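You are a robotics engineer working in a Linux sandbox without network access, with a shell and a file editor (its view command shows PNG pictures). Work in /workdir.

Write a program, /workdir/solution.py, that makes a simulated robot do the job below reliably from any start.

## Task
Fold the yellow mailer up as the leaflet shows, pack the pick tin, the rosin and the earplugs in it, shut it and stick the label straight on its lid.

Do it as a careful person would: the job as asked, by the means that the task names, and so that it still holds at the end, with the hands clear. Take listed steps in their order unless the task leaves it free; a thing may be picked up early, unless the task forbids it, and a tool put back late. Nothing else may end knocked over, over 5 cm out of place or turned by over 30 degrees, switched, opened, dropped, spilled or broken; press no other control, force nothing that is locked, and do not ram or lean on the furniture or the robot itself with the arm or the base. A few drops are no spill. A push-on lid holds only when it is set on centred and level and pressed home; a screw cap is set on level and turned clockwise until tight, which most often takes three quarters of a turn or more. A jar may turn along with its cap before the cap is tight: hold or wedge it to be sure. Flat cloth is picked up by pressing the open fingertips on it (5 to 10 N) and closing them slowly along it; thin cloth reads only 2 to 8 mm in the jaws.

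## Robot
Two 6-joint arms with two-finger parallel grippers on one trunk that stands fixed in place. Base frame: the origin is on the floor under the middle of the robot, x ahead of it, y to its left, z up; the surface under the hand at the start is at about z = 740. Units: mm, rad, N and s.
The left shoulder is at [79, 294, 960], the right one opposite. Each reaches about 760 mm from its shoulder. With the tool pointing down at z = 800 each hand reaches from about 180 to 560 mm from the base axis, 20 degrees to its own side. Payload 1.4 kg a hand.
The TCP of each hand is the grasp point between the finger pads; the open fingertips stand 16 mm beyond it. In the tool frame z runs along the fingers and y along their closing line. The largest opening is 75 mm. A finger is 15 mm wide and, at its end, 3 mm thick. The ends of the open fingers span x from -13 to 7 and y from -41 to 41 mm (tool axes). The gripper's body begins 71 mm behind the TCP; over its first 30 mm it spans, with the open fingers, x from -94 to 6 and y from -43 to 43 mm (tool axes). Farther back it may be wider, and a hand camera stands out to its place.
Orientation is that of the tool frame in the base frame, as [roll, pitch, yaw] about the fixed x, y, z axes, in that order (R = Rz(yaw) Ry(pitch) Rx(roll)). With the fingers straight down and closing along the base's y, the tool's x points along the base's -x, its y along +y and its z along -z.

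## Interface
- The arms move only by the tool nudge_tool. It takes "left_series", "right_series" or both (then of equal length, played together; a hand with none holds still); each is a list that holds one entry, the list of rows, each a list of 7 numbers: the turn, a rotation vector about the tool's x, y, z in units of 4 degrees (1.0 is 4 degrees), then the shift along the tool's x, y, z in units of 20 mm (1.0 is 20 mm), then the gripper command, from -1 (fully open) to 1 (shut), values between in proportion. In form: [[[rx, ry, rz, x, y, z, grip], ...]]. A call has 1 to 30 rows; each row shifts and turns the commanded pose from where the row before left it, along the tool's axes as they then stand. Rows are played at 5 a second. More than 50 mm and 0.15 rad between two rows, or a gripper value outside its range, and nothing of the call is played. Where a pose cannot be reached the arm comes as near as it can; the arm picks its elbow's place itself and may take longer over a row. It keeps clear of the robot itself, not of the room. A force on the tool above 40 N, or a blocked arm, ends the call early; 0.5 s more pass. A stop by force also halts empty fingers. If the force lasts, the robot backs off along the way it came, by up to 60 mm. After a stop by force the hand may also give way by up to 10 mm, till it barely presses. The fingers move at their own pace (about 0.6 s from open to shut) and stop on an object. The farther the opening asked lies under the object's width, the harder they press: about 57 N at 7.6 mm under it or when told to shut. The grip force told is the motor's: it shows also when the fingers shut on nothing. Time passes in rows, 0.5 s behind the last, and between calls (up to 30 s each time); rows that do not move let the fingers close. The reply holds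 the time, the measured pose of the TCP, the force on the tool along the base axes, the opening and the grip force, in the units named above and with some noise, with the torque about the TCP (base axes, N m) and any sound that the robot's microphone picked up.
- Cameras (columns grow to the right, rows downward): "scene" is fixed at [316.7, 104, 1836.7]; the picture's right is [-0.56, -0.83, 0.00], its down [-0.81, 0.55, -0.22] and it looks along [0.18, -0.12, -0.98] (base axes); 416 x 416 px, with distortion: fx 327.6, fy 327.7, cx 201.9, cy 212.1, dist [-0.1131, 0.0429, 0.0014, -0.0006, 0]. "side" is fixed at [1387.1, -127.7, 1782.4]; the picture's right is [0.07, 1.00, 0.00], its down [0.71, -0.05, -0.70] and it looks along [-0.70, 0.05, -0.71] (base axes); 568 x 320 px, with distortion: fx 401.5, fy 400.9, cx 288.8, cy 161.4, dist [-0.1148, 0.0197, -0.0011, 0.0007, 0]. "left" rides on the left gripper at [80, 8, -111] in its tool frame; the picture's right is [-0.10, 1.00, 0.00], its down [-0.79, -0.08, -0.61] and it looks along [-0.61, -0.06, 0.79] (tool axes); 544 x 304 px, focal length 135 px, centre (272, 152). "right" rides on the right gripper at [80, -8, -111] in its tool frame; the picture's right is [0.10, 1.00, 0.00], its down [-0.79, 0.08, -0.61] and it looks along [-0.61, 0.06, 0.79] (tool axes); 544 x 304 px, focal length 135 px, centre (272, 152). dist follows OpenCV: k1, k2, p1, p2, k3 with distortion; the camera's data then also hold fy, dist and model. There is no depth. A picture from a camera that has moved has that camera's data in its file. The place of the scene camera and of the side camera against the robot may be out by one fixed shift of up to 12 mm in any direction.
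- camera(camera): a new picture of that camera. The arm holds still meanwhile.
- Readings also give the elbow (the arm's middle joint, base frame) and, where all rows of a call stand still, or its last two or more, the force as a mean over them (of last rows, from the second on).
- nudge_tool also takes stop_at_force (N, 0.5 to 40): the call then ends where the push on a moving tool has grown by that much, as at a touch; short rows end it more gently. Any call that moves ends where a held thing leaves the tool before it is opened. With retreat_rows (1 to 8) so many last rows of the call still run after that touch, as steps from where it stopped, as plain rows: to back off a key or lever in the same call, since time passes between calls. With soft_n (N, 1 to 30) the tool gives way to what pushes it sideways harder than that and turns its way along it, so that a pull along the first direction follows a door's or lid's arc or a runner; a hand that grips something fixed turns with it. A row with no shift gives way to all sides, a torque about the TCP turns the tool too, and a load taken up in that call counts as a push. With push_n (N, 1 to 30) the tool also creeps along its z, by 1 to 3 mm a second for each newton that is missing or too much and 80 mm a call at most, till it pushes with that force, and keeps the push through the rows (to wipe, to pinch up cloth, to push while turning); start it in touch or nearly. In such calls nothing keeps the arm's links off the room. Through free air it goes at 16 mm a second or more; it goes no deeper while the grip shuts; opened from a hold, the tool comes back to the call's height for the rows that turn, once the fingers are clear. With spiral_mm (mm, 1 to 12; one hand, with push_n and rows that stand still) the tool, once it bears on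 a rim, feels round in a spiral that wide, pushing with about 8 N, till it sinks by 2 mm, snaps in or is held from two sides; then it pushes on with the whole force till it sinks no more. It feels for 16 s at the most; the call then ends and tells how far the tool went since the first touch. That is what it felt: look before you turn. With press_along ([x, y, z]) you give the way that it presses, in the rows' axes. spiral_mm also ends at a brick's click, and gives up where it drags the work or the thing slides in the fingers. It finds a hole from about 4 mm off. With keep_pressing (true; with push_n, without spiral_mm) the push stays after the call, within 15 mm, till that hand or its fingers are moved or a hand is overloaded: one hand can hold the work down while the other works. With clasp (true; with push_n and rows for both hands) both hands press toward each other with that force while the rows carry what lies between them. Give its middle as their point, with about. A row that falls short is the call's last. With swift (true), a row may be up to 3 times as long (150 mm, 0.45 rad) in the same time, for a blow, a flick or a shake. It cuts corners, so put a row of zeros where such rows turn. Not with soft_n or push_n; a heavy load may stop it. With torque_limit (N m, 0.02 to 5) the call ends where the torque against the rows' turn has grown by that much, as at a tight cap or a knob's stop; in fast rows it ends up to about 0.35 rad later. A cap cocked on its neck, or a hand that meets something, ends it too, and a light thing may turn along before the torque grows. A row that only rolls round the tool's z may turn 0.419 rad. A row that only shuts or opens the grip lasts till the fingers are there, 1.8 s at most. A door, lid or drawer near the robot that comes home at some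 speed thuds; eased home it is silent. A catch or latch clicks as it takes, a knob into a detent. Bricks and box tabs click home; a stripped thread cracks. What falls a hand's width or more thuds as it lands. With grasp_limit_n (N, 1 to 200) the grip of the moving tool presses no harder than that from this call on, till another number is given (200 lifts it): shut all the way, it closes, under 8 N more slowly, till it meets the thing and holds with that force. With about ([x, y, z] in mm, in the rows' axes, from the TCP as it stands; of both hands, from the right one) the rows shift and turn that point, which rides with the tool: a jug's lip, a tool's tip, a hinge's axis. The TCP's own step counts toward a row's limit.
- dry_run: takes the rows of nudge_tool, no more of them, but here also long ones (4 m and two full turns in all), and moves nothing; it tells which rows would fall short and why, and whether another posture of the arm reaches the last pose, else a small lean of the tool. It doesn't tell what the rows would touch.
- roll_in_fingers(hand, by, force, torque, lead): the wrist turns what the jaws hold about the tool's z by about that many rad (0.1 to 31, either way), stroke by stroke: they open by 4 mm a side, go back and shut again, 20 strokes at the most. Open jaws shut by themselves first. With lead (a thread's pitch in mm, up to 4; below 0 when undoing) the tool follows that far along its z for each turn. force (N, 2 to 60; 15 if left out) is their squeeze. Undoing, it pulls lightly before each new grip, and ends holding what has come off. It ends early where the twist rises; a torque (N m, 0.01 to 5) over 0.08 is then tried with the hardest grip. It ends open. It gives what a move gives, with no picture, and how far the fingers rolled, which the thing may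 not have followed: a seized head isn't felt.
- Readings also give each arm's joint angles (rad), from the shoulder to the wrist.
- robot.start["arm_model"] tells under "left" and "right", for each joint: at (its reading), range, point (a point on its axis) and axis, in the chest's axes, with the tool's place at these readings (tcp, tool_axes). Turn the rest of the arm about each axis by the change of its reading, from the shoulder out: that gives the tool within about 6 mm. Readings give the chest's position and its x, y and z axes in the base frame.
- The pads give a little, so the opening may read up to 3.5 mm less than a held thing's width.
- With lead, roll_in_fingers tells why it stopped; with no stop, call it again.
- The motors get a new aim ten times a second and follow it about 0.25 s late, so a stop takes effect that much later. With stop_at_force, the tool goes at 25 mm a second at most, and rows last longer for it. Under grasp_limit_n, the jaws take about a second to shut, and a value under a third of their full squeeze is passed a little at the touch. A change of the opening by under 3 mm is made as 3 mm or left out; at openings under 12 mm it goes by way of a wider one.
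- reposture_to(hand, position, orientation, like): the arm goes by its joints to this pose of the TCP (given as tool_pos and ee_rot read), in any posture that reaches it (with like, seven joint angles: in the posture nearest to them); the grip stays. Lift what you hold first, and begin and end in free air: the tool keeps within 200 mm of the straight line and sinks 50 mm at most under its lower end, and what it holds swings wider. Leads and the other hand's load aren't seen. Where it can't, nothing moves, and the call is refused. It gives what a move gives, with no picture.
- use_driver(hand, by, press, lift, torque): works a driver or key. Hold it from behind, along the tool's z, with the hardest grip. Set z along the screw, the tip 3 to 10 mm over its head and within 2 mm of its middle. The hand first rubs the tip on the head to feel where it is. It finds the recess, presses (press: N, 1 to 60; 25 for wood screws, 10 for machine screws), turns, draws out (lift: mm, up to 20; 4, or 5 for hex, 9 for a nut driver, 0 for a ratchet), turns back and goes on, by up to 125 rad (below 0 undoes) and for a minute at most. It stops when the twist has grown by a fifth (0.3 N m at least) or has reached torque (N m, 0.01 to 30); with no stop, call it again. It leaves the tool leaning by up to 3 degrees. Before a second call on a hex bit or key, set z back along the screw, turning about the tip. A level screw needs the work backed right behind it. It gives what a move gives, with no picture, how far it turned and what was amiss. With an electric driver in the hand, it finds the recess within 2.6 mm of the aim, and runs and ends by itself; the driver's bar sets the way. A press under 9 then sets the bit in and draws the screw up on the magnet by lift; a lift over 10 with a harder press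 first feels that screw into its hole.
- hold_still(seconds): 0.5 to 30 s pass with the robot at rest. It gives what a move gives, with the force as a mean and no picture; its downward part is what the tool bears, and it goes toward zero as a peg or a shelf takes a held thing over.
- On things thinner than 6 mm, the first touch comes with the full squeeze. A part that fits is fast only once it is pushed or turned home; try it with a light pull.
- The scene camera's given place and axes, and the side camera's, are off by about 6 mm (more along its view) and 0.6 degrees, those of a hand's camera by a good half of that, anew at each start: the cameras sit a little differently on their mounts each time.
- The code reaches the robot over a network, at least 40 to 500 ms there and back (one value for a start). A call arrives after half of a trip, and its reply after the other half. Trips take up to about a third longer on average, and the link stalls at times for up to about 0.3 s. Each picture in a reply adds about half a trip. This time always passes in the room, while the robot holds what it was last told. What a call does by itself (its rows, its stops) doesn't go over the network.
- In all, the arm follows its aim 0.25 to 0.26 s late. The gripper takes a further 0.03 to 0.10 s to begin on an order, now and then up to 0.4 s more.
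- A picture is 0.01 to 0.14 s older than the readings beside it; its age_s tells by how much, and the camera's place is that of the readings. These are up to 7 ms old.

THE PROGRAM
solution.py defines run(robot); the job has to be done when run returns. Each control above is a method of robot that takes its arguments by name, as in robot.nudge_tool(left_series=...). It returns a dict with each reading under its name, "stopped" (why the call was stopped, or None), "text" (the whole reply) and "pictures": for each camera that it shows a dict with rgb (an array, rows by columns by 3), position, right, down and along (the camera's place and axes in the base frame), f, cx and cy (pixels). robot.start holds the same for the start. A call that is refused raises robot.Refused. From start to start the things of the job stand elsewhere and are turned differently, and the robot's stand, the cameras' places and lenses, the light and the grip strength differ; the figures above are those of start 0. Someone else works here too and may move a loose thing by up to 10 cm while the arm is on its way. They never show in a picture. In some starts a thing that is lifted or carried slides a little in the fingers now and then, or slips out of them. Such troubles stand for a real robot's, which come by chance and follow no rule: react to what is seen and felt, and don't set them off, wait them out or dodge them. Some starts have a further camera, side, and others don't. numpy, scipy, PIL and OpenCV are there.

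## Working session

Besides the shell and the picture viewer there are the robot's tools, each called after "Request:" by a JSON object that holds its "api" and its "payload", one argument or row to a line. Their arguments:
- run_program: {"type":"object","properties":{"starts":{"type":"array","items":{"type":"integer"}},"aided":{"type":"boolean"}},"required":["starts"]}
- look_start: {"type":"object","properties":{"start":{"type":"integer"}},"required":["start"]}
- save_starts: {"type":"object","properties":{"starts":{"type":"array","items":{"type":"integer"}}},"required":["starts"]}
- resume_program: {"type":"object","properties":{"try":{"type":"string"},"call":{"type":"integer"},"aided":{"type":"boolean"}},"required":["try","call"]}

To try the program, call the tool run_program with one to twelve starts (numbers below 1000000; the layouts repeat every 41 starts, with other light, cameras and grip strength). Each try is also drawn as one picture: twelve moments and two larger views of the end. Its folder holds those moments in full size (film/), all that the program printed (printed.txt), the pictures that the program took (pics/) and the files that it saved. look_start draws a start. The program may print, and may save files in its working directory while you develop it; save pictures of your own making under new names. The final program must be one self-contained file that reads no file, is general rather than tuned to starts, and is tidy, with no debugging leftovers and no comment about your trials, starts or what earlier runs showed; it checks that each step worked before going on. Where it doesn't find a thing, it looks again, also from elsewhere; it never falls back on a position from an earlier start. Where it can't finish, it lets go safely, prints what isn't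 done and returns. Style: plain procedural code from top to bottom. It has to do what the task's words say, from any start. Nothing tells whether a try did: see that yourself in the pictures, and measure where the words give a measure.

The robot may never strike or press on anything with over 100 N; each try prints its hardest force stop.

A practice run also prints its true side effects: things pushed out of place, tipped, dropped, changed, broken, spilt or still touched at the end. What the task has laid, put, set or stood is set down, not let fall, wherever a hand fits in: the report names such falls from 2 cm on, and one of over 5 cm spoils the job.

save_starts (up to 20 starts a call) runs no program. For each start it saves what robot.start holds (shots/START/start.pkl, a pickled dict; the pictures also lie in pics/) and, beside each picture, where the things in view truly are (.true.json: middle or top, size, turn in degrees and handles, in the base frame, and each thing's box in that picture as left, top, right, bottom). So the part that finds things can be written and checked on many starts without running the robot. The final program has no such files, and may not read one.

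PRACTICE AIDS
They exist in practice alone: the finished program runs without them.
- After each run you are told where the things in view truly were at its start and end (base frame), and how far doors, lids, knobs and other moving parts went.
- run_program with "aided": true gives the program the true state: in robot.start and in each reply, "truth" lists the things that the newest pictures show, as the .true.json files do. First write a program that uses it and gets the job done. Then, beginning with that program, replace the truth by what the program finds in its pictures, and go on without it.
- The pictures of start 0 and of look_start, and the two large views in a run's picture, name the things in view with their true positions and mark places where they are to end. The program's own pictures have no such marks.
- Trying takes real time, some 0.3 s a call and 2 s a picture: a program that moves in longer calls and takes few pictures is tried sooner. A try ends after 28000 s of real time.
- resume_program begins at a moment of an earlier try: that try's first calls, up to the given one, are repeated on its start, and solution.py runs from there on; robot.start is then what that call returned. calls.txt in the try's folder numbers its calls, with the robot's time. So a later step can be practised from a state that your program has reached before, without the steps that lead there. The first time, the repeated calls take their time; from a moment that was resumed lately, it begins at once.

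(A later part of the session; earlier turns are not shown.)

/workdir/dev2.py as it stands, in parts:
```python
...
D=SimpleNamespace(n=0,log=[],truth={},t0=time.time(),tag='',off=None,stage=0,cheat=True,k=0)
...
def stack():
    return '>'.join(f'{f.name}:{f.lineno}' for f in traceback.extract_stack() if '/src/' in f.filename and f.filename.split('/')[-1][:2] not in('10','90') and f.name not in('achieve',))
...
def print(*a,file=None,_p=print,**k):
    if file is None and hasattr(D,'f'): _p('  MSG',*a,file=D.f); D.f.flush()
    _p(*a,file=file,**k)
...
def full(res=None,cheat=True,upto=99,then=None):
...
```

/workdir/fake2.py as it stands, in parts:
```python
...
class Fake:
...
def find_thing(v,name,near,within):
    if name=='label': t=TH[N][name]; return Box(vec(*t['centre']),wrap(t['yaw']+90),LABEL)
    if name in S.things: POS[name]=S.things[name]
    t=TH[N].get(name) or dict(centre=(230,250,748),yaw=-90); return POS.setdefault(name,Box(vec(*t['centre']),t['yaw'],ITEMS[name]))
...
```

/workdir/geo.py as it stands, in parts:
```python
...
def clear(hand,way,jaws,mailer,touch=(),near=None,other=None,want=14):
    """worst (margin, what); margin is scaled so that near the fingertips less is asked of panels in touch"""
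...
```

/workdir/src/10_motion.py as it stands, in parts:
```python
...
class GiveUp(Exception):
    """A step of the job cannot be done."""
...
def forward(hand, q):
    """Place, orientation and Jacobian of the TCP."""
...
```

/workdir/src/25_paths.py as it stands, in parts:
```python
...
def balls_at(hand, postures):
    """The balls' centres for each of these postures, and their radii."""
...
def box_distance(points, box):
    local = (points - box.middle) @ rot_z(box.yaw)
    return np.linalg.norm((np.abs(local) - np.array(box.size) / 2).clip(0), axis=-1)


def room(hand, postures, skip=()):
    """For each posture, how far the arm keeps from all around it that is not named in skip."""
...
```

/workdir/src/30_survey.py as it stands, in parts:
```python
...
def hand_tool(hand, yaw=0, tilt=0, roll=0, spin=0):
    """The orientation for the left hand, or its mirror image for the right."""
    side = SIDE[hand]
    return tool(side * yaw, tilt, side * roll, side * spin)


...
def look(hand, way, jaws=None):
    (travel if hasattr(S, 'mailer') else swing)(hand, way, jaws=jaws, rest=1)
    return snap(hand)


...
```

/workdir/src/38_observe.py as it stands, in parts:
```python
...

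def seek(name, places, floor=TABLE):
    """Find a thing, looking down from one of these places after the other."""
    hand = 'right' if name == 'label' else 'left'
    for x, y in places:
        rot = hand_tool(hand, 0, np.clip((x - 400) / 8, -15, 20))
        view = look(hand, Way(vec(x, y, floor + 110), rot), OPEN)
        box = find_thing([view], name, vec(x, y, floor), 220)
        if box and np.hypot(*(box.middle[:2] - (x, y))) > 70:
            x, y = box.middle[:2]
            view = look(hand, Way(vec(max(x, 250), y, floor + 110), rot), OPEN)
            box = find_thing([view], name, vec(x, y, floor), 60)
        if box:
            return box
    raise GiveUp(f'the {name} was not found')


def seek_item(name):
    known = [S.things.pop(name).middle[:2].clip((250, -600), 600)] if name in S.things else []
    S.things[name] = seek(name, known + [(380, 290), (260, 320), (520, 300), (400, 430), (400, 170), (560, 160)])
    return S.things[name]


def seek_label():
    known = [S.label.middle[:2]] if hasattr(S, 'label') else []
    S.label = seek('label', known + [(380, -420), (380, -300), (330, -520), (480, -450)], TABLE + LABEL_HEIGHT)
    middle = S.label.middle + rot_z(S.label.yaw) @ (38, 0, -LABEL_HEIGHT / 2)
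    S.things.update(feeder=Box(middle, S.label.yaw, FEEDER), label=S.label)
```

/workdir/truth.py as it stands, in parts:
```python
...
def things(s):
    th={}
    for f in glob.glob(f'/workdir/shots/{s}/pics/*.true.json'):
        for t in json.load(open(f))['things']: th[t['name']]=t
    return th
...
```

```bash
cd /workdir; cat src/50_pack.py src/60_lid.py src/70_label.py src/90_run.py; cat dev2.py lib.py
```

```text
# ---------------------------------------------------------------- packing

PACKED = {'rosin': (3, -32, 0), 'earplugs': (3, 32, 0), 'pick tin': (3, 0, 17)}   # the tin lies on the other two
PADS = vec(-1, 0, 10)                                                            # what a flat thing is held by


def gap_between(box, other):
    corners = corners_of(box)
    return box_distance(np.linspace(corners, np.roll(corners, -1, axis=0), 12), other).min()


def push_item(name, x, y):
    """Slide an item over the table under a fingertip, first sideways and then forward or back."""
    box = seek_item(name)
    top = box.middle + box.size[2] / 2 * UP
    hold('left', top, tool(0, np.clip((top[0] - 330) / 10, -12, 12)), 5)
    for corner in (vec(top[0], y, top[2]), vec(x, y, top[2])):
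        before, S.arm['left'].holding = S.arm['left'].holding, S.arm['left'].holding._replace(point=corner)
        move('left', S.arm['left'].holding._replace(force=2 * unit(corner - before.point) - 5 * UP), step=10, rest=1)
    let_go('left')
    S.things[name] = box._replace(middle=vec(x, y, box.middle[2]))


def make_room():
    """Put the items in a row, out of the blank's way and with room for the fingers between them."""
    def is_handy(name):
        box = S.things[name]
        return (corners_of(box)[:, 1].min() > S.work[1] + 300 and 290 < box.middle[0] < 580
                and all(gap_between(box, S.things[other]) > 18 for other in ITEMS if other != name))

    row = max(S.work[1] + 358, placed(S.mailer, EDGE_PANEL, EDGE_POINT)[:, 1].max() + 65)
    for name in ITEMS:
        seek_item(name)
    for _ in range(9):
        lanes = dict(zip(sorted(ITEMS, key=lambda name: S.things[name].middle[0]), (320, 430, 535)))
        shifts = {name: vec(lanes[name], row) - S.things[name].middle[:2] for name in lanes if not is_handy(name)}
        shifts = {name: shift for name, shift in shifts.items() if np.hypot(*shift) > 12}
        if not shifts:
            return
        name = max(shifts, key=lambda name: lanes[name] * np.sign(shifts[name][0]))
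        push_item(name, lanes[name], row)
        for name in ITEMS:
            seek_item(name)


def item_grip(box):
    """A grip across an item with the hand leaning as it must in the box."""
    point = box.middle + (10.5 - box.size[2] / 2) * UP
    for slack, half_turn in itertools.product((2, 8), (0, 180)):
        grip = Way(point, tool(wrap(box.yaw + half_turn), 28), tip=PADS)
        postures = [joints_for('left', way, slack=slack) for way in (grip, raised(grip, 70))]
        if all(q is not None for q in postures) and room('left', postures, ('table', *ITEMS)).min() > 5:
            return grip
    raise Mishap('the item lies where it cannot be gripped')


def pick_up(name):
    box, width = seek_item(name), ITEMS[name][1]
    for _ in range(4):
        travel('left', raised(item_grip(box), 55), min(OPEN, width + 24), rest=1)
        settle('left')
        before, box = box, find_thing([snap('left')], name, box.middle * (1, 1, 0) + TABLE * UP, 40) or seek_item(name)
        if np.linalg.norm(box.middle - before.middle) < 6:
            break
    grip = item_grip(box)
    move('left', raised(grip, 25), grip, step=8, rest=1)
    settle('left')
    set_jaws('left', SHUT, rest=6, grasp_limit_n=14)
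    del S.things[name]
    move('left', raised(grip, 30), step=8, rest=1)
    S.arm['left'].load = [(*(PADS + rot_y(-28) @ (x, y * width / 4, 2)), 14) for x in (-36, -12, 12, 36) for y in (-1, 1)]


def pack(name):
    def is_held():
        return abs(opening('left') - width + 1) < 4.5

    width = ITEMS[name][1]
    pick_up(name)
    x, y, z = PACKED[name]
    place = Way(spot(x, y, CARD + z + 10.5), facing('left', 0, 28), tip=PADS)
    if is_held():
        travel('left', raised(place, 92 - z), rest=1)
        settle('left')
        snap('left')
    if not is_held():
        raise Mishap(f'the {name} is not in the fingers')
    move('left', raised(place, 8), step=10)
    move('left', raised(place, 0, down=1.5), step=3, rest=2)
    set_jaws('left', width + 12, grasp_limit_n=200)
    S.arm['left'].load = []
    move('left', raised(place, 10), raised(place, 95 - z), step=12)
    S.packed.append(name)


# ---------------------------------------------------------------- the lid

def tuck_grip(hand, lid, tuck, down=0):
    rot, shift = unfold({**S.mailer, 'lid': lid, 'tuck': tuck})['tuck']
    return Way(shift + rot @ (292, SIDE[hand] * 62, 0), rot @ rot_z(-SIDE[hand] * 22) @ hand_tool(hand, roll=-90), -down * UP)


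def hold_tuck(hand):
    pinch(hand, tuck_grip(hand, S.mailer['lid'], S.mailer['tuck']), 45)
    move(hand, tuck_grip(hand, S.mailer['lid'], S.mailer['tuck'], 4), rest=1)


def release_tuck(hand):
    grip = tuck_grip(hand, S.mailer['lid'], S.mailer['tuck'])
    move(hand, grip, rest=1)
    set_jaws(hand, 30, rest=2)
    move(hand, backed_off(grip, 60), step=15)


def fold_wing(hand):
    def behind(angle, force=0):
        point, _, normal = on_arc(hand + ' wing', 183, SIDE[hand] * 139, angle)
        rot = facing(hand, *(vec(-3, 6, -56) + vec(18, 15, -4) * np.clip(angle / 145, 0, 1)))
        return Way(point - 6 * normal, rot, force * normal)

    hold_tuck(OTHER[hand])
    bend_over(hand, hand + ' wing', behind, 150)
    release_tuck(OTHER[hand])


def bend_tuck():
    hold_tuck('left')
    lid = S.mailer['lid']
    move('left', *[tuck_grip('left', lid - 0.07 * angle, angle, 4) for angle in np.linspace(S.mailer['tuck'], 92, 13)],
         step=10, rest=2)
    wait(10)
    move('left', *[tuck_grip('left', lid, angle, 2) for angle in np.linspace(86, 50, 6)], step=10)
    S.mailer['tuck'] = 50
    release_tuck('left')


def lid_tool(lean):
    return rot_z(S.mailer['yaw']) @ rot_y(-lean) @ hand_tool('left', -90, 48)


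def astride_lid(lid, tuck, lean, jaws, down=3, off=CARD / 2):
    """Jaws round the fold between lid and tuck flap, the near fingertip on the flap."""
    point = on_panel('tuck', 288, 5, -off, {**S.mailer, 'lid': lid, 'tuck': tuck})
    return Way(point, lid_tool(lean), -down * UP, TIP + (5, -jaws / 2, 0), jaws)


def far_on_lid(lid, lean, jaws, down):
    point = on_panel('lid', 212, 5, -CARD / 2, {**S.mailer, 'lid': lid})
    return Way(point, lid_tool(lean), -down * UP, TIP + (5, jaws / 2, 0), jaws)


def shut_lid():
    """Fold the tuck flap against the lid, swing both into the box, let the flap spring out and press the lid down."""
    lid, tuck, upright = S.mailer['lid'], S.mailer['tuck'], 90 - S.mailer['back']
    travel('left', astride_lid(lid, tuck, 0, 70, 0, off=25), 70)
    move('left', astride_lid(lid, tuck, 0, 70, 0), step=6, rest=1)
    move('left', *[astride_lid(*between, 0, 70) for between in np.linspace((lid, tuck), (upright + 10, 120), 12)], step=10, rest=2)
    move('left', *[astride_lid(upright + 10, 120, 0, jaws) for jaws in (60, 50, 42, 36)], rest=2)
    move('left', *[astride_lid(upright + angle, 120, 0.55 * (angle - 10), 36) for angle in range(14, 67, 4)], step=10, rest=2)
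    snap('right')
    move('left', *[far_on_lid(upright + angle, lean, jaws, 3) for angle, lean, jaws in np.linspace((66, 30, 36), (74, 18, 74), 5)],
         step=10, rest=2)
    snap('right')
    move('left', *[far_on_lid(upright + angle, 15, 74, 3) for angle in range(78, 91, 4)], far_on_lid(upright + 90, 15, 74, 12),
         step=10, rest=2)
    move('left', far_on_lid(upright + 90, 15, 74, 0), far_on_lid(upright + 30, 15, 74, 0), step=15)
    S.mailer.update({'back': 89, 'front': 89, 'lid': 91, 'tuck': 90, 'left wing': 91, 'right wing': 91})


# ---------------------------------------------------------------- the label

LABEL_PLACE = (0, -20)      # its middle in the mailer's frame
TOP = HEIGHT + 1            # of the shut lid


def label_tool(yaw):
    return tool(yaw, 40, 0, 90)


def peel_label():
    """Lift the end that stands out over the feeder with the lower finger, pinch it and draw the label off."""
    def under(angle, jaws=34):
        point = S.label.middle + rot_z(S.label.yaw) @ (-15 - 30 * cos(angle), 0, 30 * sin(angle))
        return Way(point, label_tool(S.label.yaw), tip=vec(0, -jaws / 2, -2), jaws=jaws)

    seek_label()
    travel('right', backed_off(under(-14), 45), 34, rest=1)
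    snap('right')
    move('right', under(-14), step=8, rest=1)
    settle('right')
    move('right', *map(under, range(-8, 51, 6)), step=4, rest=1)
    settle('right')
    move('right', *[under(50, jaws) for jaws in (28, 22, 16, 10, 5, 0)], rest=4)
    grip = under(50, 0)
    move('right', *[grip._replace(point=grip.point + rot_z(S.label.yaw) @ (ahead, 0, up))
                    for ahead, up in ((2, 12), (10, 30), (22, 50), (24, 90))], step=4, rest=1)
    del S.things['label']
    S.arm['right'].load = [(x, 0, z, 16) for x in (-18, 18) for z in (30, 55, 80)]


def lay_label():
    """Set the label's far end on the lid, lay the rest down behind it and slip the fingers off."""
    def laying(back, height, jaws=SHUT):
        point = spot(LABEL_PLACE[0] + LABEL[0] / 2 - back, LABEL_PLACE[1], TOP + height)
        return Way(point, label_tool(S.mailer['yaw']), tip=vec(0, -jaws / 2, 28), jaws=jaws)

    travel('right', laying(35, 90))
    move('right', laying(35, 60), step=8, rest=1)
    settle('right')
    snap('left')
    move('right', laying(35, 46), laying(52, 27), laying(57, 12), laying(60, 1), step=4, rest=2)
    snap('left')
    S.arm['right'].load = []
    hold('left', spot(28, -8, TOP), facing('left', -75, 42), 12)
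    move('right', *[laying(60, 1, jaws) for jaws in (8, 16, 24)], rest=2)
    move('right', laying(70, -1, 24), laying(95, -2, 24), laying(120, 1, 24), step=4, rest=1)
    travel('right', lookout('right'))
    let_go('left')
    for x in (0, -30):
        hold('left', spot(LABEL_PLACE[0] + x, LABEL_PLACE[1], TOP), facing('left', -75, 30), 10)
        let_go('left')
    S.labelled = True


# ---------------------------------------------------------------- the job

def prepare():
    survey()
    seek_label()
    S.work = np.clip(S.mailer['x'], 345, 385), max(corners_of(S.things['feeder'])[:, 1].max() + 330, 0)
    travel('right', home('right'))
    make_room()
    observe()


def raise_walls():
    for wall in ('back', 'front'):
        achieve(f'raising the {wall} wall', lambda: S.mailer[wall] > 70, lambda: raise_wall(wall),
                wall, f'{RAISING[wall][0]} {wall} ear', tries=5)


def fold_ears():
    for hand, wall in itertools.product(HANDS, ('back', 'front')):
        ear = f'{hand} {wall} ear'
        achieve(f'folding in the {ear}', lambda: S.mailer[ear] > 72, lambda: fold_ear(hand, wall), ear, wall)
    for wall in ('back', 'front'):
        achieve(f'straightening the {wall} wall', lambda: S.mailer[wall] > 79, lambda: straighten(wall), wall)


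def fold_sides():
    for hand in HANDS:
        achieve(f'folding the {hand} side', lambda: hand in S.latched, lambda: fold_side(hand),
                hand + ' outer', hand + ' inner', tries=8)


def pack_items():
    put_at(385, 10, 0, within=(25, 6))
    for name in PACKED:
        achieve(f'packing the {name}', lambda: name in S.packed, lambda: pack(name))


def shut_box():
    for hand in HANDS:
        achieve(f'folding the {hand} wing', lambda: S.mailer[hand + ' wing'] > 78, lambda: fold_wing(hand), hand + ' wing')
    achieve('bending the tuck flap', lambda: S.mailer['tuck'] > 30, bend_tuck, 'tuck')
    achieve('shutting the lid', lambda: S.mailer['lid'] > 85, shut_lid, 'lid', 'tuck')


def label_box():
    put_at(380, -30, 26, within=(20, 7))
    peel_label()
    lay_label()
    observe()


STEPS = prepare, raise_walls, fold_ears, fold_sides, pack_items, shut_box, label_box
exec(open('/workdir/lib.py').read())
import traceback,os,copy
D=SimpleNamespace(n=0,log=[],truth={},t0=time.time(),tag='',off=None,stage=0,cheat=True,k=0)
SHORT=lambda t:t.replace('yellow mailer ','')
class Wrap:
    def __init__(s,r): s._r=r; s.start=r.start; s.Refused=r.Refused
    def __getattr__(s,k):
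        f=getattr(s._r,k)
        def g(**a):
            r=f(**a); D.n+=1
            for t in r.get('truth') or []: D.truth[SHORT(t['name'])]=dict(t,n=D.n)
            if k=='camera':
                D.log.append(dict(n=D.n,cam=a['camera'],pic=r['pictures'][a['camera']],reading={x:y for x,y in S.reading.items() if x not in('pictures','truth','text')},truth=copy.deepcopy(D.truth),arm=copy.deepcopy(S.arm),mailer=dict(getattr(S,'mailer',{})),things=dict(S.things),tag=D.tag,by=sys._getframe(2).f_code.co_name,off=D.off))
            elif k!='dry_run':
                odd=[l[:150] for l in r['text'].split('\n') if l and not l.startswith(('left_','right_','time','chest','stops so','stopped in','left joints','right joints','truth'))]
                if odd or (r['stopped'] and 'held thing' not in r['stopped']): P('  !',D.n,stack(),(r['stopped'] or '')[:90],odd)
            return r
        return g
def stack():
    return '>'.join(f'{f.name}:{f.lineno}' for f in traceback.extract_stack() if '/src/' in f.filename and f.filename.split('/')[-1][:2] not in('10','90') and f.name not in('achieve',))
def P(*a):
    print(*[np.round(x,1).tolist() if isinstance(x,(np.ndarray,float)) else x for x in a],file=D.f); D.f.flush()
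def mark(name):
    pickle.dump(({k:v for k,v in S.__dict__.items() if k!='robot'},D.n,D.truth,D.off,D.stage),open(f'mark_{D.n}.pkl','wb')); P(f'== {D.n} t{S.reading["time"]:.0f} r{time.time()-D.t0:.0f}',name)
def tname(k):
    if k in('front','back'): return k+' wall'
    if k in('lid','tuck'): return k.replace('tuck','tuck flap')
    return k.replace('outer','outer wall').replace('inner','inner wall').replace('rim','wall top').replace('wing','lid wing')
def to_cal(p,off=None):
    c0,c1,a=off or D.off; p=vec(*p); return np.r_[c1+(rot_z(a)@np.r_[p[:2]-c0,0])[:2],p[2:]]
def true_mailer(truth=None,off=None,base=None):
    truth=truth or D.truth; m=dict(base or S.mailer)
    for k in CREASES:
        v=truth.get(tname(k),{}).get('now')
        if v is not None: m[k]=v
    t=truth['yellow mailer']; c,yaw=vec(*t['centre']),t['yaw']+90; l=truth.get('lid')
    if l and l.get('n',0)>t.get('n',0) and l['now']>60:
        a=l['axis']; yaw=np.degrees(np.arctan2(a[0],-a[1])); c=vec(*l['pivot'])-rot_z(yaw)@(59+74*cos(m['back']),0,0)
    p=to_cal(c,off); m.update(x=p[0],y=p[1],yaw=wrap(yaw+(off or D.off)[2])); return m
AB=lambda k:''.join(w[0] for w in k.split()).upper() if ' ' in k else k
def state(m,ks=None): return f"({m['x']:.0f},{m['y']:.0f},{m['yaw']:.1f}) "+' '.join(f'{AB(k)}{m[k]:.0f}' for k in (ks or CREASES) if ks or abs(m[k])>6)
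def thing_error(name,box):
    t=D.truth.get(name)
    return '' if not t else f"{name} {np.round(box.middle[:2]).tolist()} yaw {box.yaw:.0f} err {np.round(box.middle[:2]-to_cal(t['centre'])[:2],1).tolist()} {wrap(box.yaw-t['yaw']-D.off[2]-90*(name=='label'),180):.1f}"
_survey,_observe,_achieve,_seek,_put_at=survey,observe,achieve,seek,put_at
def survey():
    _survey(); t=D.truth.get('yellow mailer')
    if t: D.off=(vec(*t['centre'][:2]),pose()[:2],wrap(S.mailer['yaw']-t['yaw']-90)); P('cal',pose(),'off',D.off[1]-D.off[0],D.off[2])
    mark('surveyed')
def observe(*ks):
    expected=dict(S.mailer); D.tag=','.join(ks); r=_observe(*ks); D.tag=''
    if D.off:
        m=true_mailer(base=expected); bad=' '.join(f'{AB(k)}{S.mailer[k]-m[k]:+.0f}' for k in m if abs(S.mailer[k]-m[k])>(2.5 if k in'xy' else 1.5 if k=='yaw' else 6))
        P('   T',state(m),'tilt%s'%D.truth['yellow mailer'].get('tilt') if D.truth['yellow mailer'].get('tilt') else '','| err',bad)
        if D.cheat: S.mailer=m
    else: P('   V',state(S.mailer))
    return r
def seek(name,*a):
    b=_seek(name,*a)
    if D.off and (name=='label' or D.stage>0 or name not in D.__dict__): P('   saw',thing_error(name,b)); D.__dict__[name]=1
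    return b
def achieve(what,is_done,step,*a,**k):
    def marked(): mark(what); step()
    return _achieve(what,is_done,marked,*a,**k)
def print(*a,file=None,_p=print,**k):
    if file is None and hasattr(D,'f'): _p('  MSG',*a,file=D.f); D.f.flush()
    _p(*a,file=file,**k)
def where_things():
    m=true_mailer(); out=[]
    for k in (*ITEMS,'label'):
        t=D.truth.get(k)
        if t: out.append(f"{k} {np.round(rot_z(-m['yaw'])@(to_cal(t['centre'])-(m['x'],m['y'],TABLE))).tolist()} yaw {wrap(t['yaw']+D.off[2]+90*(k=='label')-m['yaw'],180):.1f} tilt {t.get('tilt')}")
    P('   '+'; '.join(out))
def full(res=None,cheat=True,upto=99,then=None):
    def run(robot):
        D.f=open('out.txt','w'); D.cheat=cheat
        if res:
            st,D.n,D.truth,D.off,D.stage=pickle.load(open(glob.glob(f'/workdir/runs/{res[0]}*')[0]+f'/mark_{res[1]}.pkl','rb')); S.__dict__.update(st); S.robot=Wrap(robot)
        else:
            begin(Wrap(robot))
            for t in robot.start.get('truth') or []: D.truth[SHORT(t['name'])]=dict(t,n=0)
        try:
            if then: then()
            else:
                for D.stage in range(D.stage,min(upto,len(STEPS))):
                    if D.stage: mark('stage '+STEPS[D.stage].__name__)
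                    STEPS[D.stage]()
                    if D.off and D.stage>=4: where_things()
        except Exception as e: P('FAILED',repr(e),'>'.join(f'{f.name}:{f.lineno}' for f in traceback.extract_tb(e.__traceback__)[1:]))
        finally:
            pickle.dump(D.log,open('log.pkl','wb')); P('end call',D.n,'t',round(S.reading['time']),'real',round(time.time()-D.t0),'cpu',round(time.process_time()))
    return run
import glob
for _f in sorted(glob.glob('/workdir/src/*.py')): exec(compile(open(_f).read(),_f,'exec'))
import pickle,time,sys
def offline(s=0):
    begin(SimpleNamespace(start=pickle.load(open(f'/workdir/shots/{s}/start.pkl','rb'))))
np.set_printoptions(suppress=True,precision=1,linewidth=200)
import types
_m=sys.modules['waymod']=types.ModuleType('waymod'); _m.Way=Way; Way.__module__='waymod'
_m.Box=Box; Box.__module__='waymod'
```

```bash
cd /workdir; cat fake2.py; cat o.sh; cat mont.py
```

```text
"""python fake2.py N..: whole job on a perfect-tracking stand-in; reports reach failures and tight gaps"""
import os,sys
os.makedirs('/tmp/fk',exist_ok=True); os.chdir('/tmp/fk')
exec(open('/workdir/dev2.py').read())
TH=pickle.load(open('/workdir/v/things.pkl','rb'))
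class Fake:
    Refused=Exception
    def __init__(s,n): s.start=pickle.load(open(f'/workdir/shots/{n}/start.pkl','rb'))
    def __getattr__(s,k):
        def f(**a):
            r=dict(S.reading); r.update(stopped=None,text='click' if 'latch' in stack() else '',truth=[]); r['time']+=.7+a.get('seconds',0)+.2*max([len(v[0]) for x,v in a.items() if 'series' in x]+[0])
            for h in HANDS:
                q=S.arm[h].goal-S.arm[h].offset; j=np.zeros(7); j[JOINTS]=q; t,R,_=forward(h,q)
                r.update({h+'_joint angles':j,h+'_tool_pos':t,h+'_ee_rot':Rotation.from_matrix(R).as_euler('xyz'),h+'_contact_force':-np.array(S.arm[h].force),h+'_opening':max(2.1 if 'pack' not in stack() else ITEMS[[k for k in PACKED if k not in S.packed][0]][1],S.arm[h].opening)}); r.pop(h+'_mean force',None)
            return r
        return f
snap=lambda c:None
def survey():
    t=TH[N]['yellow mailer']; S.mailer=flat_mailer(*t['centre'][:2],wrap(t['yaw']+90))
    for h in HANDS: swing(h,home(h))
def track(v,k): return S.mailer,0
def find_thing(v,name,near,within):
    if name=='label': t=TH[N][name]; return Box(vec(*t['centre']),wrap(t['yaw']+90),LABEL)
    if name in S.things: POS[name]=S.things[name]
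    t=TH[N].get(name) or dict(centre=(230,250,748),yaw=-90); return POS.setdefault(name,Box(vec(*t['centre']),t['yaw'],ITEMS[name]))
_push=push_item
def push_item(name,x,y): _push(name,x,y); POS[name]=S.things[name]; G['pushes']=G.get('pushes',0)+1
_aim=aim_for
def aim_for(h,q,force,tip):
    c,r=balls_at(h,q); o,ro=balls_at(OTHER[h],S.arm[OTHER[h]].goal); st=stack(); key='>'.join(x.split(':')[0] for x in st.split('>')[:3])
    g={'arm':(cdist(c[0],o[0])-ro-r[:,None]).min()}
    for k,b in S.things.items():
        if not(k in ITEMS and('push_item' in st or 'pick_up' in st)) and not(k in('label','feeder') and 'peel' in st): g[k]=(box_distance(c[0],b)-r).min()
    g['forearm-card']=(card_distance(c[0,:17],S.mailer)-r[:17]).min()
    for k,v in g.items():
        if v<LIM and 'together' not in st: G[h[0]+' '+key+' '+k]=min(v,G.get(h[0]+' '+key+' '+k,99))
    return _aim(h,q,force,tip)
_jf=joints_for
def joints_for(h,way,near=None,slack=SLACK):
    q=_jf(h,way,near,slack)
    if q is not None and sys._getframe(1).f_code.co_name=='plan':
        e=np.degrees(np.linalg.norm(to_vector(forward(h,q)[1].T@way.rot))); key='>'.join(x.split(':')[0] for x in stack().split('>')[:3])+' SLACK'
        if e>4: G[key]=max(e,G.get(key,0))
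    return q
mark=lambda n:None; LIM=float(os.environ.get('LIM',4))
for N in map(int,sys.argv[1:]):
    S.__dict__.clear(); G={}; POS={}; D.stage=0; D.n=0; D.t0=time.time(); full()(Fake(N)); o=[l for l in open('out.txt').read().split('\n') if l and not l.startswith('   V') and 'click' not in l]
    print(N,np.round(S.work),'\n  '.join(l[:200] for l in o),'\n    ',{k:round(v) for k,v in G.items()},file=sys.stdout)
#!/bin/bash
d=$(ls -d /workdir/runs/* | tail -1); n=$(basename $d | cut -d_ -f1); for r in /workdir/runs/${n}_*; do echo "## $(basename $r)"; cut -c1-${1:-260} $r/out.txt; done
from lib import *
# mont.py run|- sel [overlay]
run=sorted(glob.glob('/workdir/runs/*'))[-1] if len(sys.argv)<2 or sys.argv[1]=='-' else sorted(glob.glob(f'/workdir/runs/{sys.argv[1]}*'))[0]
L=pickle.load(open(run+'/log.pkl','rb')); a=sys.argv[2] if len(sys.argv)>2 else '-6:'
sel=eval('L['+a+']') if ':' in a else [e for e in L if str(e['n']) in a.split(',')]
Ts=[]
for e in sel:
    S.reading=e['reading']; S.arm=e['arm']; v=develop(e['cam'],e['pic']); im=(255*(e['pic']['rgb']/255)**.75).astype('u1').copy()
    if len(sys.argv)>3 and e['mailer']:
        for u in outline_in(v,e['mailer'])[2]: im[int(round(u[1])),int(round(u[0]))]=(0,0,255)
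    if e['cam'] in('side','scene'):
        m=e['mailer'] or dict(x=380,y=0); u=project(v,vec(m['x']+20,m['y'],800)); k=2.2*400/v.focus[0]*np.linalg.norm(v.place-(380,0,800))/1200
        im=cv2.warpAffine(im,np.float32([[k,0,272-k*u[0]],[0,k,152-k*u[1]]]),(544,304),flags=cv2.INTER_CUBIC)
    cv2.putText(im,f"{e['n']} {e['cam']} {e['tag']}",(3,15),0,.5,(0,255,255)); Ts.append(im)
n=3 if len(Ts)>4 else min(2,len(Ts))
while len(Ts)%n: Ts.append(Ts[0]*0)
cv2.imwrite('/workdir/v/m.png',np.vstack([np.hstack(Ts[i:i+n]) for i in range(0,len(Ts),n)])[...,::-1])
```

```bash
cd /workdir; python - <<'E'
s=open('src/38_observe.py').read()
old=s[s.index("def seek(name, places"):s.index("def seek_item")]
new='''def seek(name, places, floor=TABLE):
    """Find a thing, looking down from one of these places after the other."""
    def look_down(x, y, within):
        above = np.clip(x, 250, 520)
        way = Way(vec(above, y, floor + 110), hand_tool(hand, 0, np.clip((above - 400) / 6, -15, 20)))
        return find_thing([look(hand, way, OPEN)], name, vec(x, y, floor), within)

    hand = 'right' if name == 'label' else 'left'
    for place in places:
        box = look_down(*place, 220)
        if box and np.hypot(*(box.middle[:2] - place)) > 70:
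            box = look_down(*box.middle[:2], 60)
        if box:
            return box
    raise GiveUp(f'the {name} was not found')


'''
s=s.replace(old,new).replace("middle[:2].clip((250, -600), 600)]","middle[:2]]")
open('src/38_observe.py','w').write(s)
E
cat > /tmp/dbg.py <<'E'
import sys
sys.argv=['x']
exec(open('/workdir/fake2.py').read())
_route=route
def route(h,end):
    try: return _route(h,end)
    except Mishap:
        print('NOWAY',stack(),room(h,np.array([S.arm[h].goal,end])),np.round(S.arm[h].goal,2),np.round(end,2),forward(h,end)[0],{k:(np.round(b.middle),round(b.yaw)) for k,b in S.things.items()},file=sys.stdout); raise SystemExit
for N in (2,8):
    S.__dict__.clear(); G={}; POS={}; D.stage=0; D.n=0
    try: full()(Fake(N))
    except SystemExit: pass
E
python /tmp/dbg.py
```

```text
NOWAY pack:85>travel:122 [-4.5 20.2] [-0.1  0.7  1.6  0.4  1.8  0.5] [0.8 0.6 1.6 0.6 1.9 0.8] [395.9  -1.6 853.9] {'stand': (array([  0.,   0., 825.]), 0), 'feeder': (array([ 463., -369.,  778.]), -7), 'label': (array([ 425., -364.,  815.]), -7), 'earplugs': (array([430., 388., 748.]), -77), 'pick tin': (array([320., 388., 748.]), -90)}
NOWAY pack:85>travel:122 [-4.5 20.2] [-0.   0.9  1.3  0.8  2.   1.4] [0.8 0.7 1.5 0.7 1.9 0.8] [395.4 -32.  853.9] {'stand': (array([  0.,   0., 825.]), 0), 'feeder': (array([ 516., -519.,  778.]), 18), 'label': (array([ 480., -531.,  815.]), 18), 'earplugs': (array([430., 358., 748.]), -92), 'pick tin': (array([320., 358., 748.]), -76)}
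```

```bash
cd /workdir; sed -i 's/PADS + rot_y(-28) @/PADS + rot_y(28) @/' src/50_pack.py; sed -i "s#os.makedirs('/tmp/fk',exist_ok=True); os.chdir('/tmp/fk')#_d=f'/tmp/fk{os.getpid()}'; os.makedirs(_d,exist_ok=True); os.chdir(_d)#" fake2.py
(LIM=-3 python fake2.py 2 3 14 15 16 > a.txt 2>&1 &  LIM=-3 python fake2.py 8 17 18 19 20 > b.txt 2>&1; wait); cat a.txt b.txt | grep -av "^ *$" | sed "s/'r raise_wall>pry arm': -9, 'l raise_wall>pry>lean arm': -9, //; s/'l [a-z_>]* forearm-card': -[0-9]*,\? \?//g" | cut -c1-250
cat > solution.py <<'E'
exec(open('/workdir/dev2.py').read())
run=full()
E
```

```text
packing the rosin: the left hand finds no free way
packing the rosin: the left hand finds no free way
packing the rosin: the left hand finds no free way
packing the rosin: the left hand finds no free way
2 [385.  30.]   MSG packing the rosin: the left hand finds no free way
    MSG packing the rosin: the left hand finds no free way
    MSG packing the rosin: the left hand finds no free way
    MSG packing the rosin: the left hand finds no free way
  FAILED GiveUp('packing the rosin') pack_items:37>achieve:64>achieve:88
  end call 324 t 819 real 29 cpu 29 
     {'pushes': 3, }
packing the rosin: the left hand finds no free way
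packing the rosin: the left hand finds no free way
packing the rosin: the left hand finds no free way
packing the rosin: the left hand finds no free way
3 [385.   0.]   MSG packing the rosin: the left hand finds no free way
    MSG packing the rosin: the left hand finds no free way
    MSG packing the rosin: the left hand finds no free way
    MSG packing the rosin: the left hand finds no free way
  FAILED GiveUp('packing the rosin') pack_items:37>achieve:64>achieve:88
  end call 335 t 861 real 30 cpu 59 
     {'pushes': 3, 'raise_wall>put_at>slide SLACK': 14, }
raising the back wall: the left hand cannot reach [452.  62. 743.]
packing the rosin: the left hand finds no free way
packing the rosin: the left hand finds no free way
packing the rosin: the left hand finds no free way
packing the rosin: the left hand finds no free way
14 [385.   0.]   MSG raising the back wall: the left hand cannot reach [452.  62. 743.]
    MSG packing the rosin: the left hand finds no free way
    MSG packing the rosin: the left hand finds no free way
    MSG packing the rosin: the left hand finds no free way
    MSG packing the rosin: the left hand finds no free way
  FAILED GiveUp('packing the rosin') pack_items:37>achieve:64>achieve:88
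  end call 334 t 840 real 28 cpu 86 
     {'pushes': 3, 'raise_wall>put_at>slide SLACK': 8, }
15 [368.  50.] end call 432 t 1118 real 17 cpu 103 
     {'pushes': 3, }
packing the rosin: the left hand finds no free way
packing the rosin: the left hand finds no free way
packing the rosin: the left hand finds no free way
packing the rosin: the left hand finds no free way
16 [380.   0.]   MSG packing the rosin: the left hand finds no free way
    MSG packing the rosin: the left hand finds no free way
    MSG packing the rosin: the left hand finds no free way
    MSG packing the rosin: the left hand finds no free way
  FAILED GiveUp('packing the rosin') pack_items:37>achieve:64>achieve:88
  end call 334 t 865 real 29 cpu 132 
     {'pushes': 3, }
packing the rosin: the left hand finds no free way
packing the rosin: the left hand finds no free way
packing the rosin: the left hand finds no free way
packing the rosin: the left hand finds no free way
8 [385.   0.]   MSG packing the rosin: the left hand finds no free way
    MSG packing the rosin: the left hand finds no free way
    MSG packing the rosin: the left hand finds no free way
    MSG packing the rosin: the left hand finds no free way
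  FAILED GiveUp('packing the rosin') pack_items:37>achieve:64>achieve:88
  end call 335 t 864 real 28 cpu 29 
     {'pushes': 3, 'raise_wall>put_at>slide SLACK': 9, }
packing the rosin: the left hand finds no free way
packing the rosin: the left hand finds no free way
packing the rosin: the left hand finds no free way
packing the rosin: the left hand finds no free way
17 [385.   0.]   MSG packing the rosin: the left hand finds no free way
    MSG packing the rosin: the left hand finds no free way
    MSG packing the rosin: the left hand finds no free way
    MSG packing the rosin: the left hand finds no free way
  FAILED GiveUp('packing the rosin') pack_items:37>achieve:64>achieve:88
  end call 332 t 836 real 28 cpu 56 
     {'pushes': 3, }
18 [385.   0.] end call 399 t 1064 real 14 cpu 70 
     {'pushes': 1, }
19 [372.  80.] end call 432 t 1125 real 19 cpu 88 
     {'pushes': 3, }
packing the rosin: the left hand finds no free way
packing the rosin: the left hand finds no free way
packing the rosin: the left hand finds no free way
packing the rosin: the left hand finds no free way
20 [363.  41.]   MSG packing the rosin: the left hand finds no free way
    MSG packing the rosin: the left hand finds no free way
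    MSG packing the rosin: the left hand finds no free way
    MSG packing the rosin: the left hand finds no free way
  FAILED GiveUp('packing the rosin') pack_items:37>achieve:64>achieve:88
  end call 341 t 859 real 30 cpu 117 
     {'pushes': 3, }
```

```bash
cd /workdir; cat > /tmp/dbg.py <<'E'
import sys
sys.argv=['x']
exec(open('/workdir/fake2.py').read())
_route=route
def route(h,end):
    try: return _route(h,end)
    except Mishap:
        print('NOWAY',stack(),room(h,np.array([S.arm[h].goal,end])),np.round(S.arm[h].goal,2),np.round(end,2),forward(h,S.arm[h].goal)[0],file=sys.stdout)
        c,r=balls_at(h,S.arm[h].goal); c=c[0]
        for k,b in S.things.items():
            d=box_distance(c,b)-r; print(k,np.round(b.middle),d.min(),d.argmin(),len(r),c[d.argmin()],file=sys.stdout)
        print((c[:,2]-r).min(),(c[:,2]-r).argmin(),c[-8:],file=sys.stdout)
        raise SystemExit
for N in (2,):
    S.__dict__.clear(); G={}; POS={}; D.stage=0; D.n=0
    try: full()(Fake(N))
    except SystemExit: pass
E
python /tmp/dbg.py
```

```text
NOWAY pack:85>travel:122 [24.5 15.1] [-0.1  0.7  1.6  0.4  1.8  0.5] [0.8 0.6 1.6 0.6 1.9 0.8] [530.7 384.9 788.9]
stand [  0.   0. 825.] 66.10000000000002 0 70 [ 79.8 302.5 960.1]
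feeder [ 463. -369.  778.] 583.5889871928398 58 70 [435.  304.5 849.3]
label [ 425. -364.  815.] 612.256862841175 58 70 [435.  304.5 849.3]
earplugs [430. 388. 748.] 33.62454763013967 69 70 [500.4 373.7 778.5]
pick tin [320. 388. 748.] 110.29672185099258 58 70 [435.  304.5 849.3]
764.4999491437928 69 [[569.6 403.2 778.5]
 [555.5 420.  778.5]
 [551.3 387.7 778.5]
 [537.1 404.6 778.5]
 [532.9 372.3 778.5]
 [518.7 389.2 778.5]
 [514.5 356.9 778.5]
 [500.4 373.7 778.5]]
```

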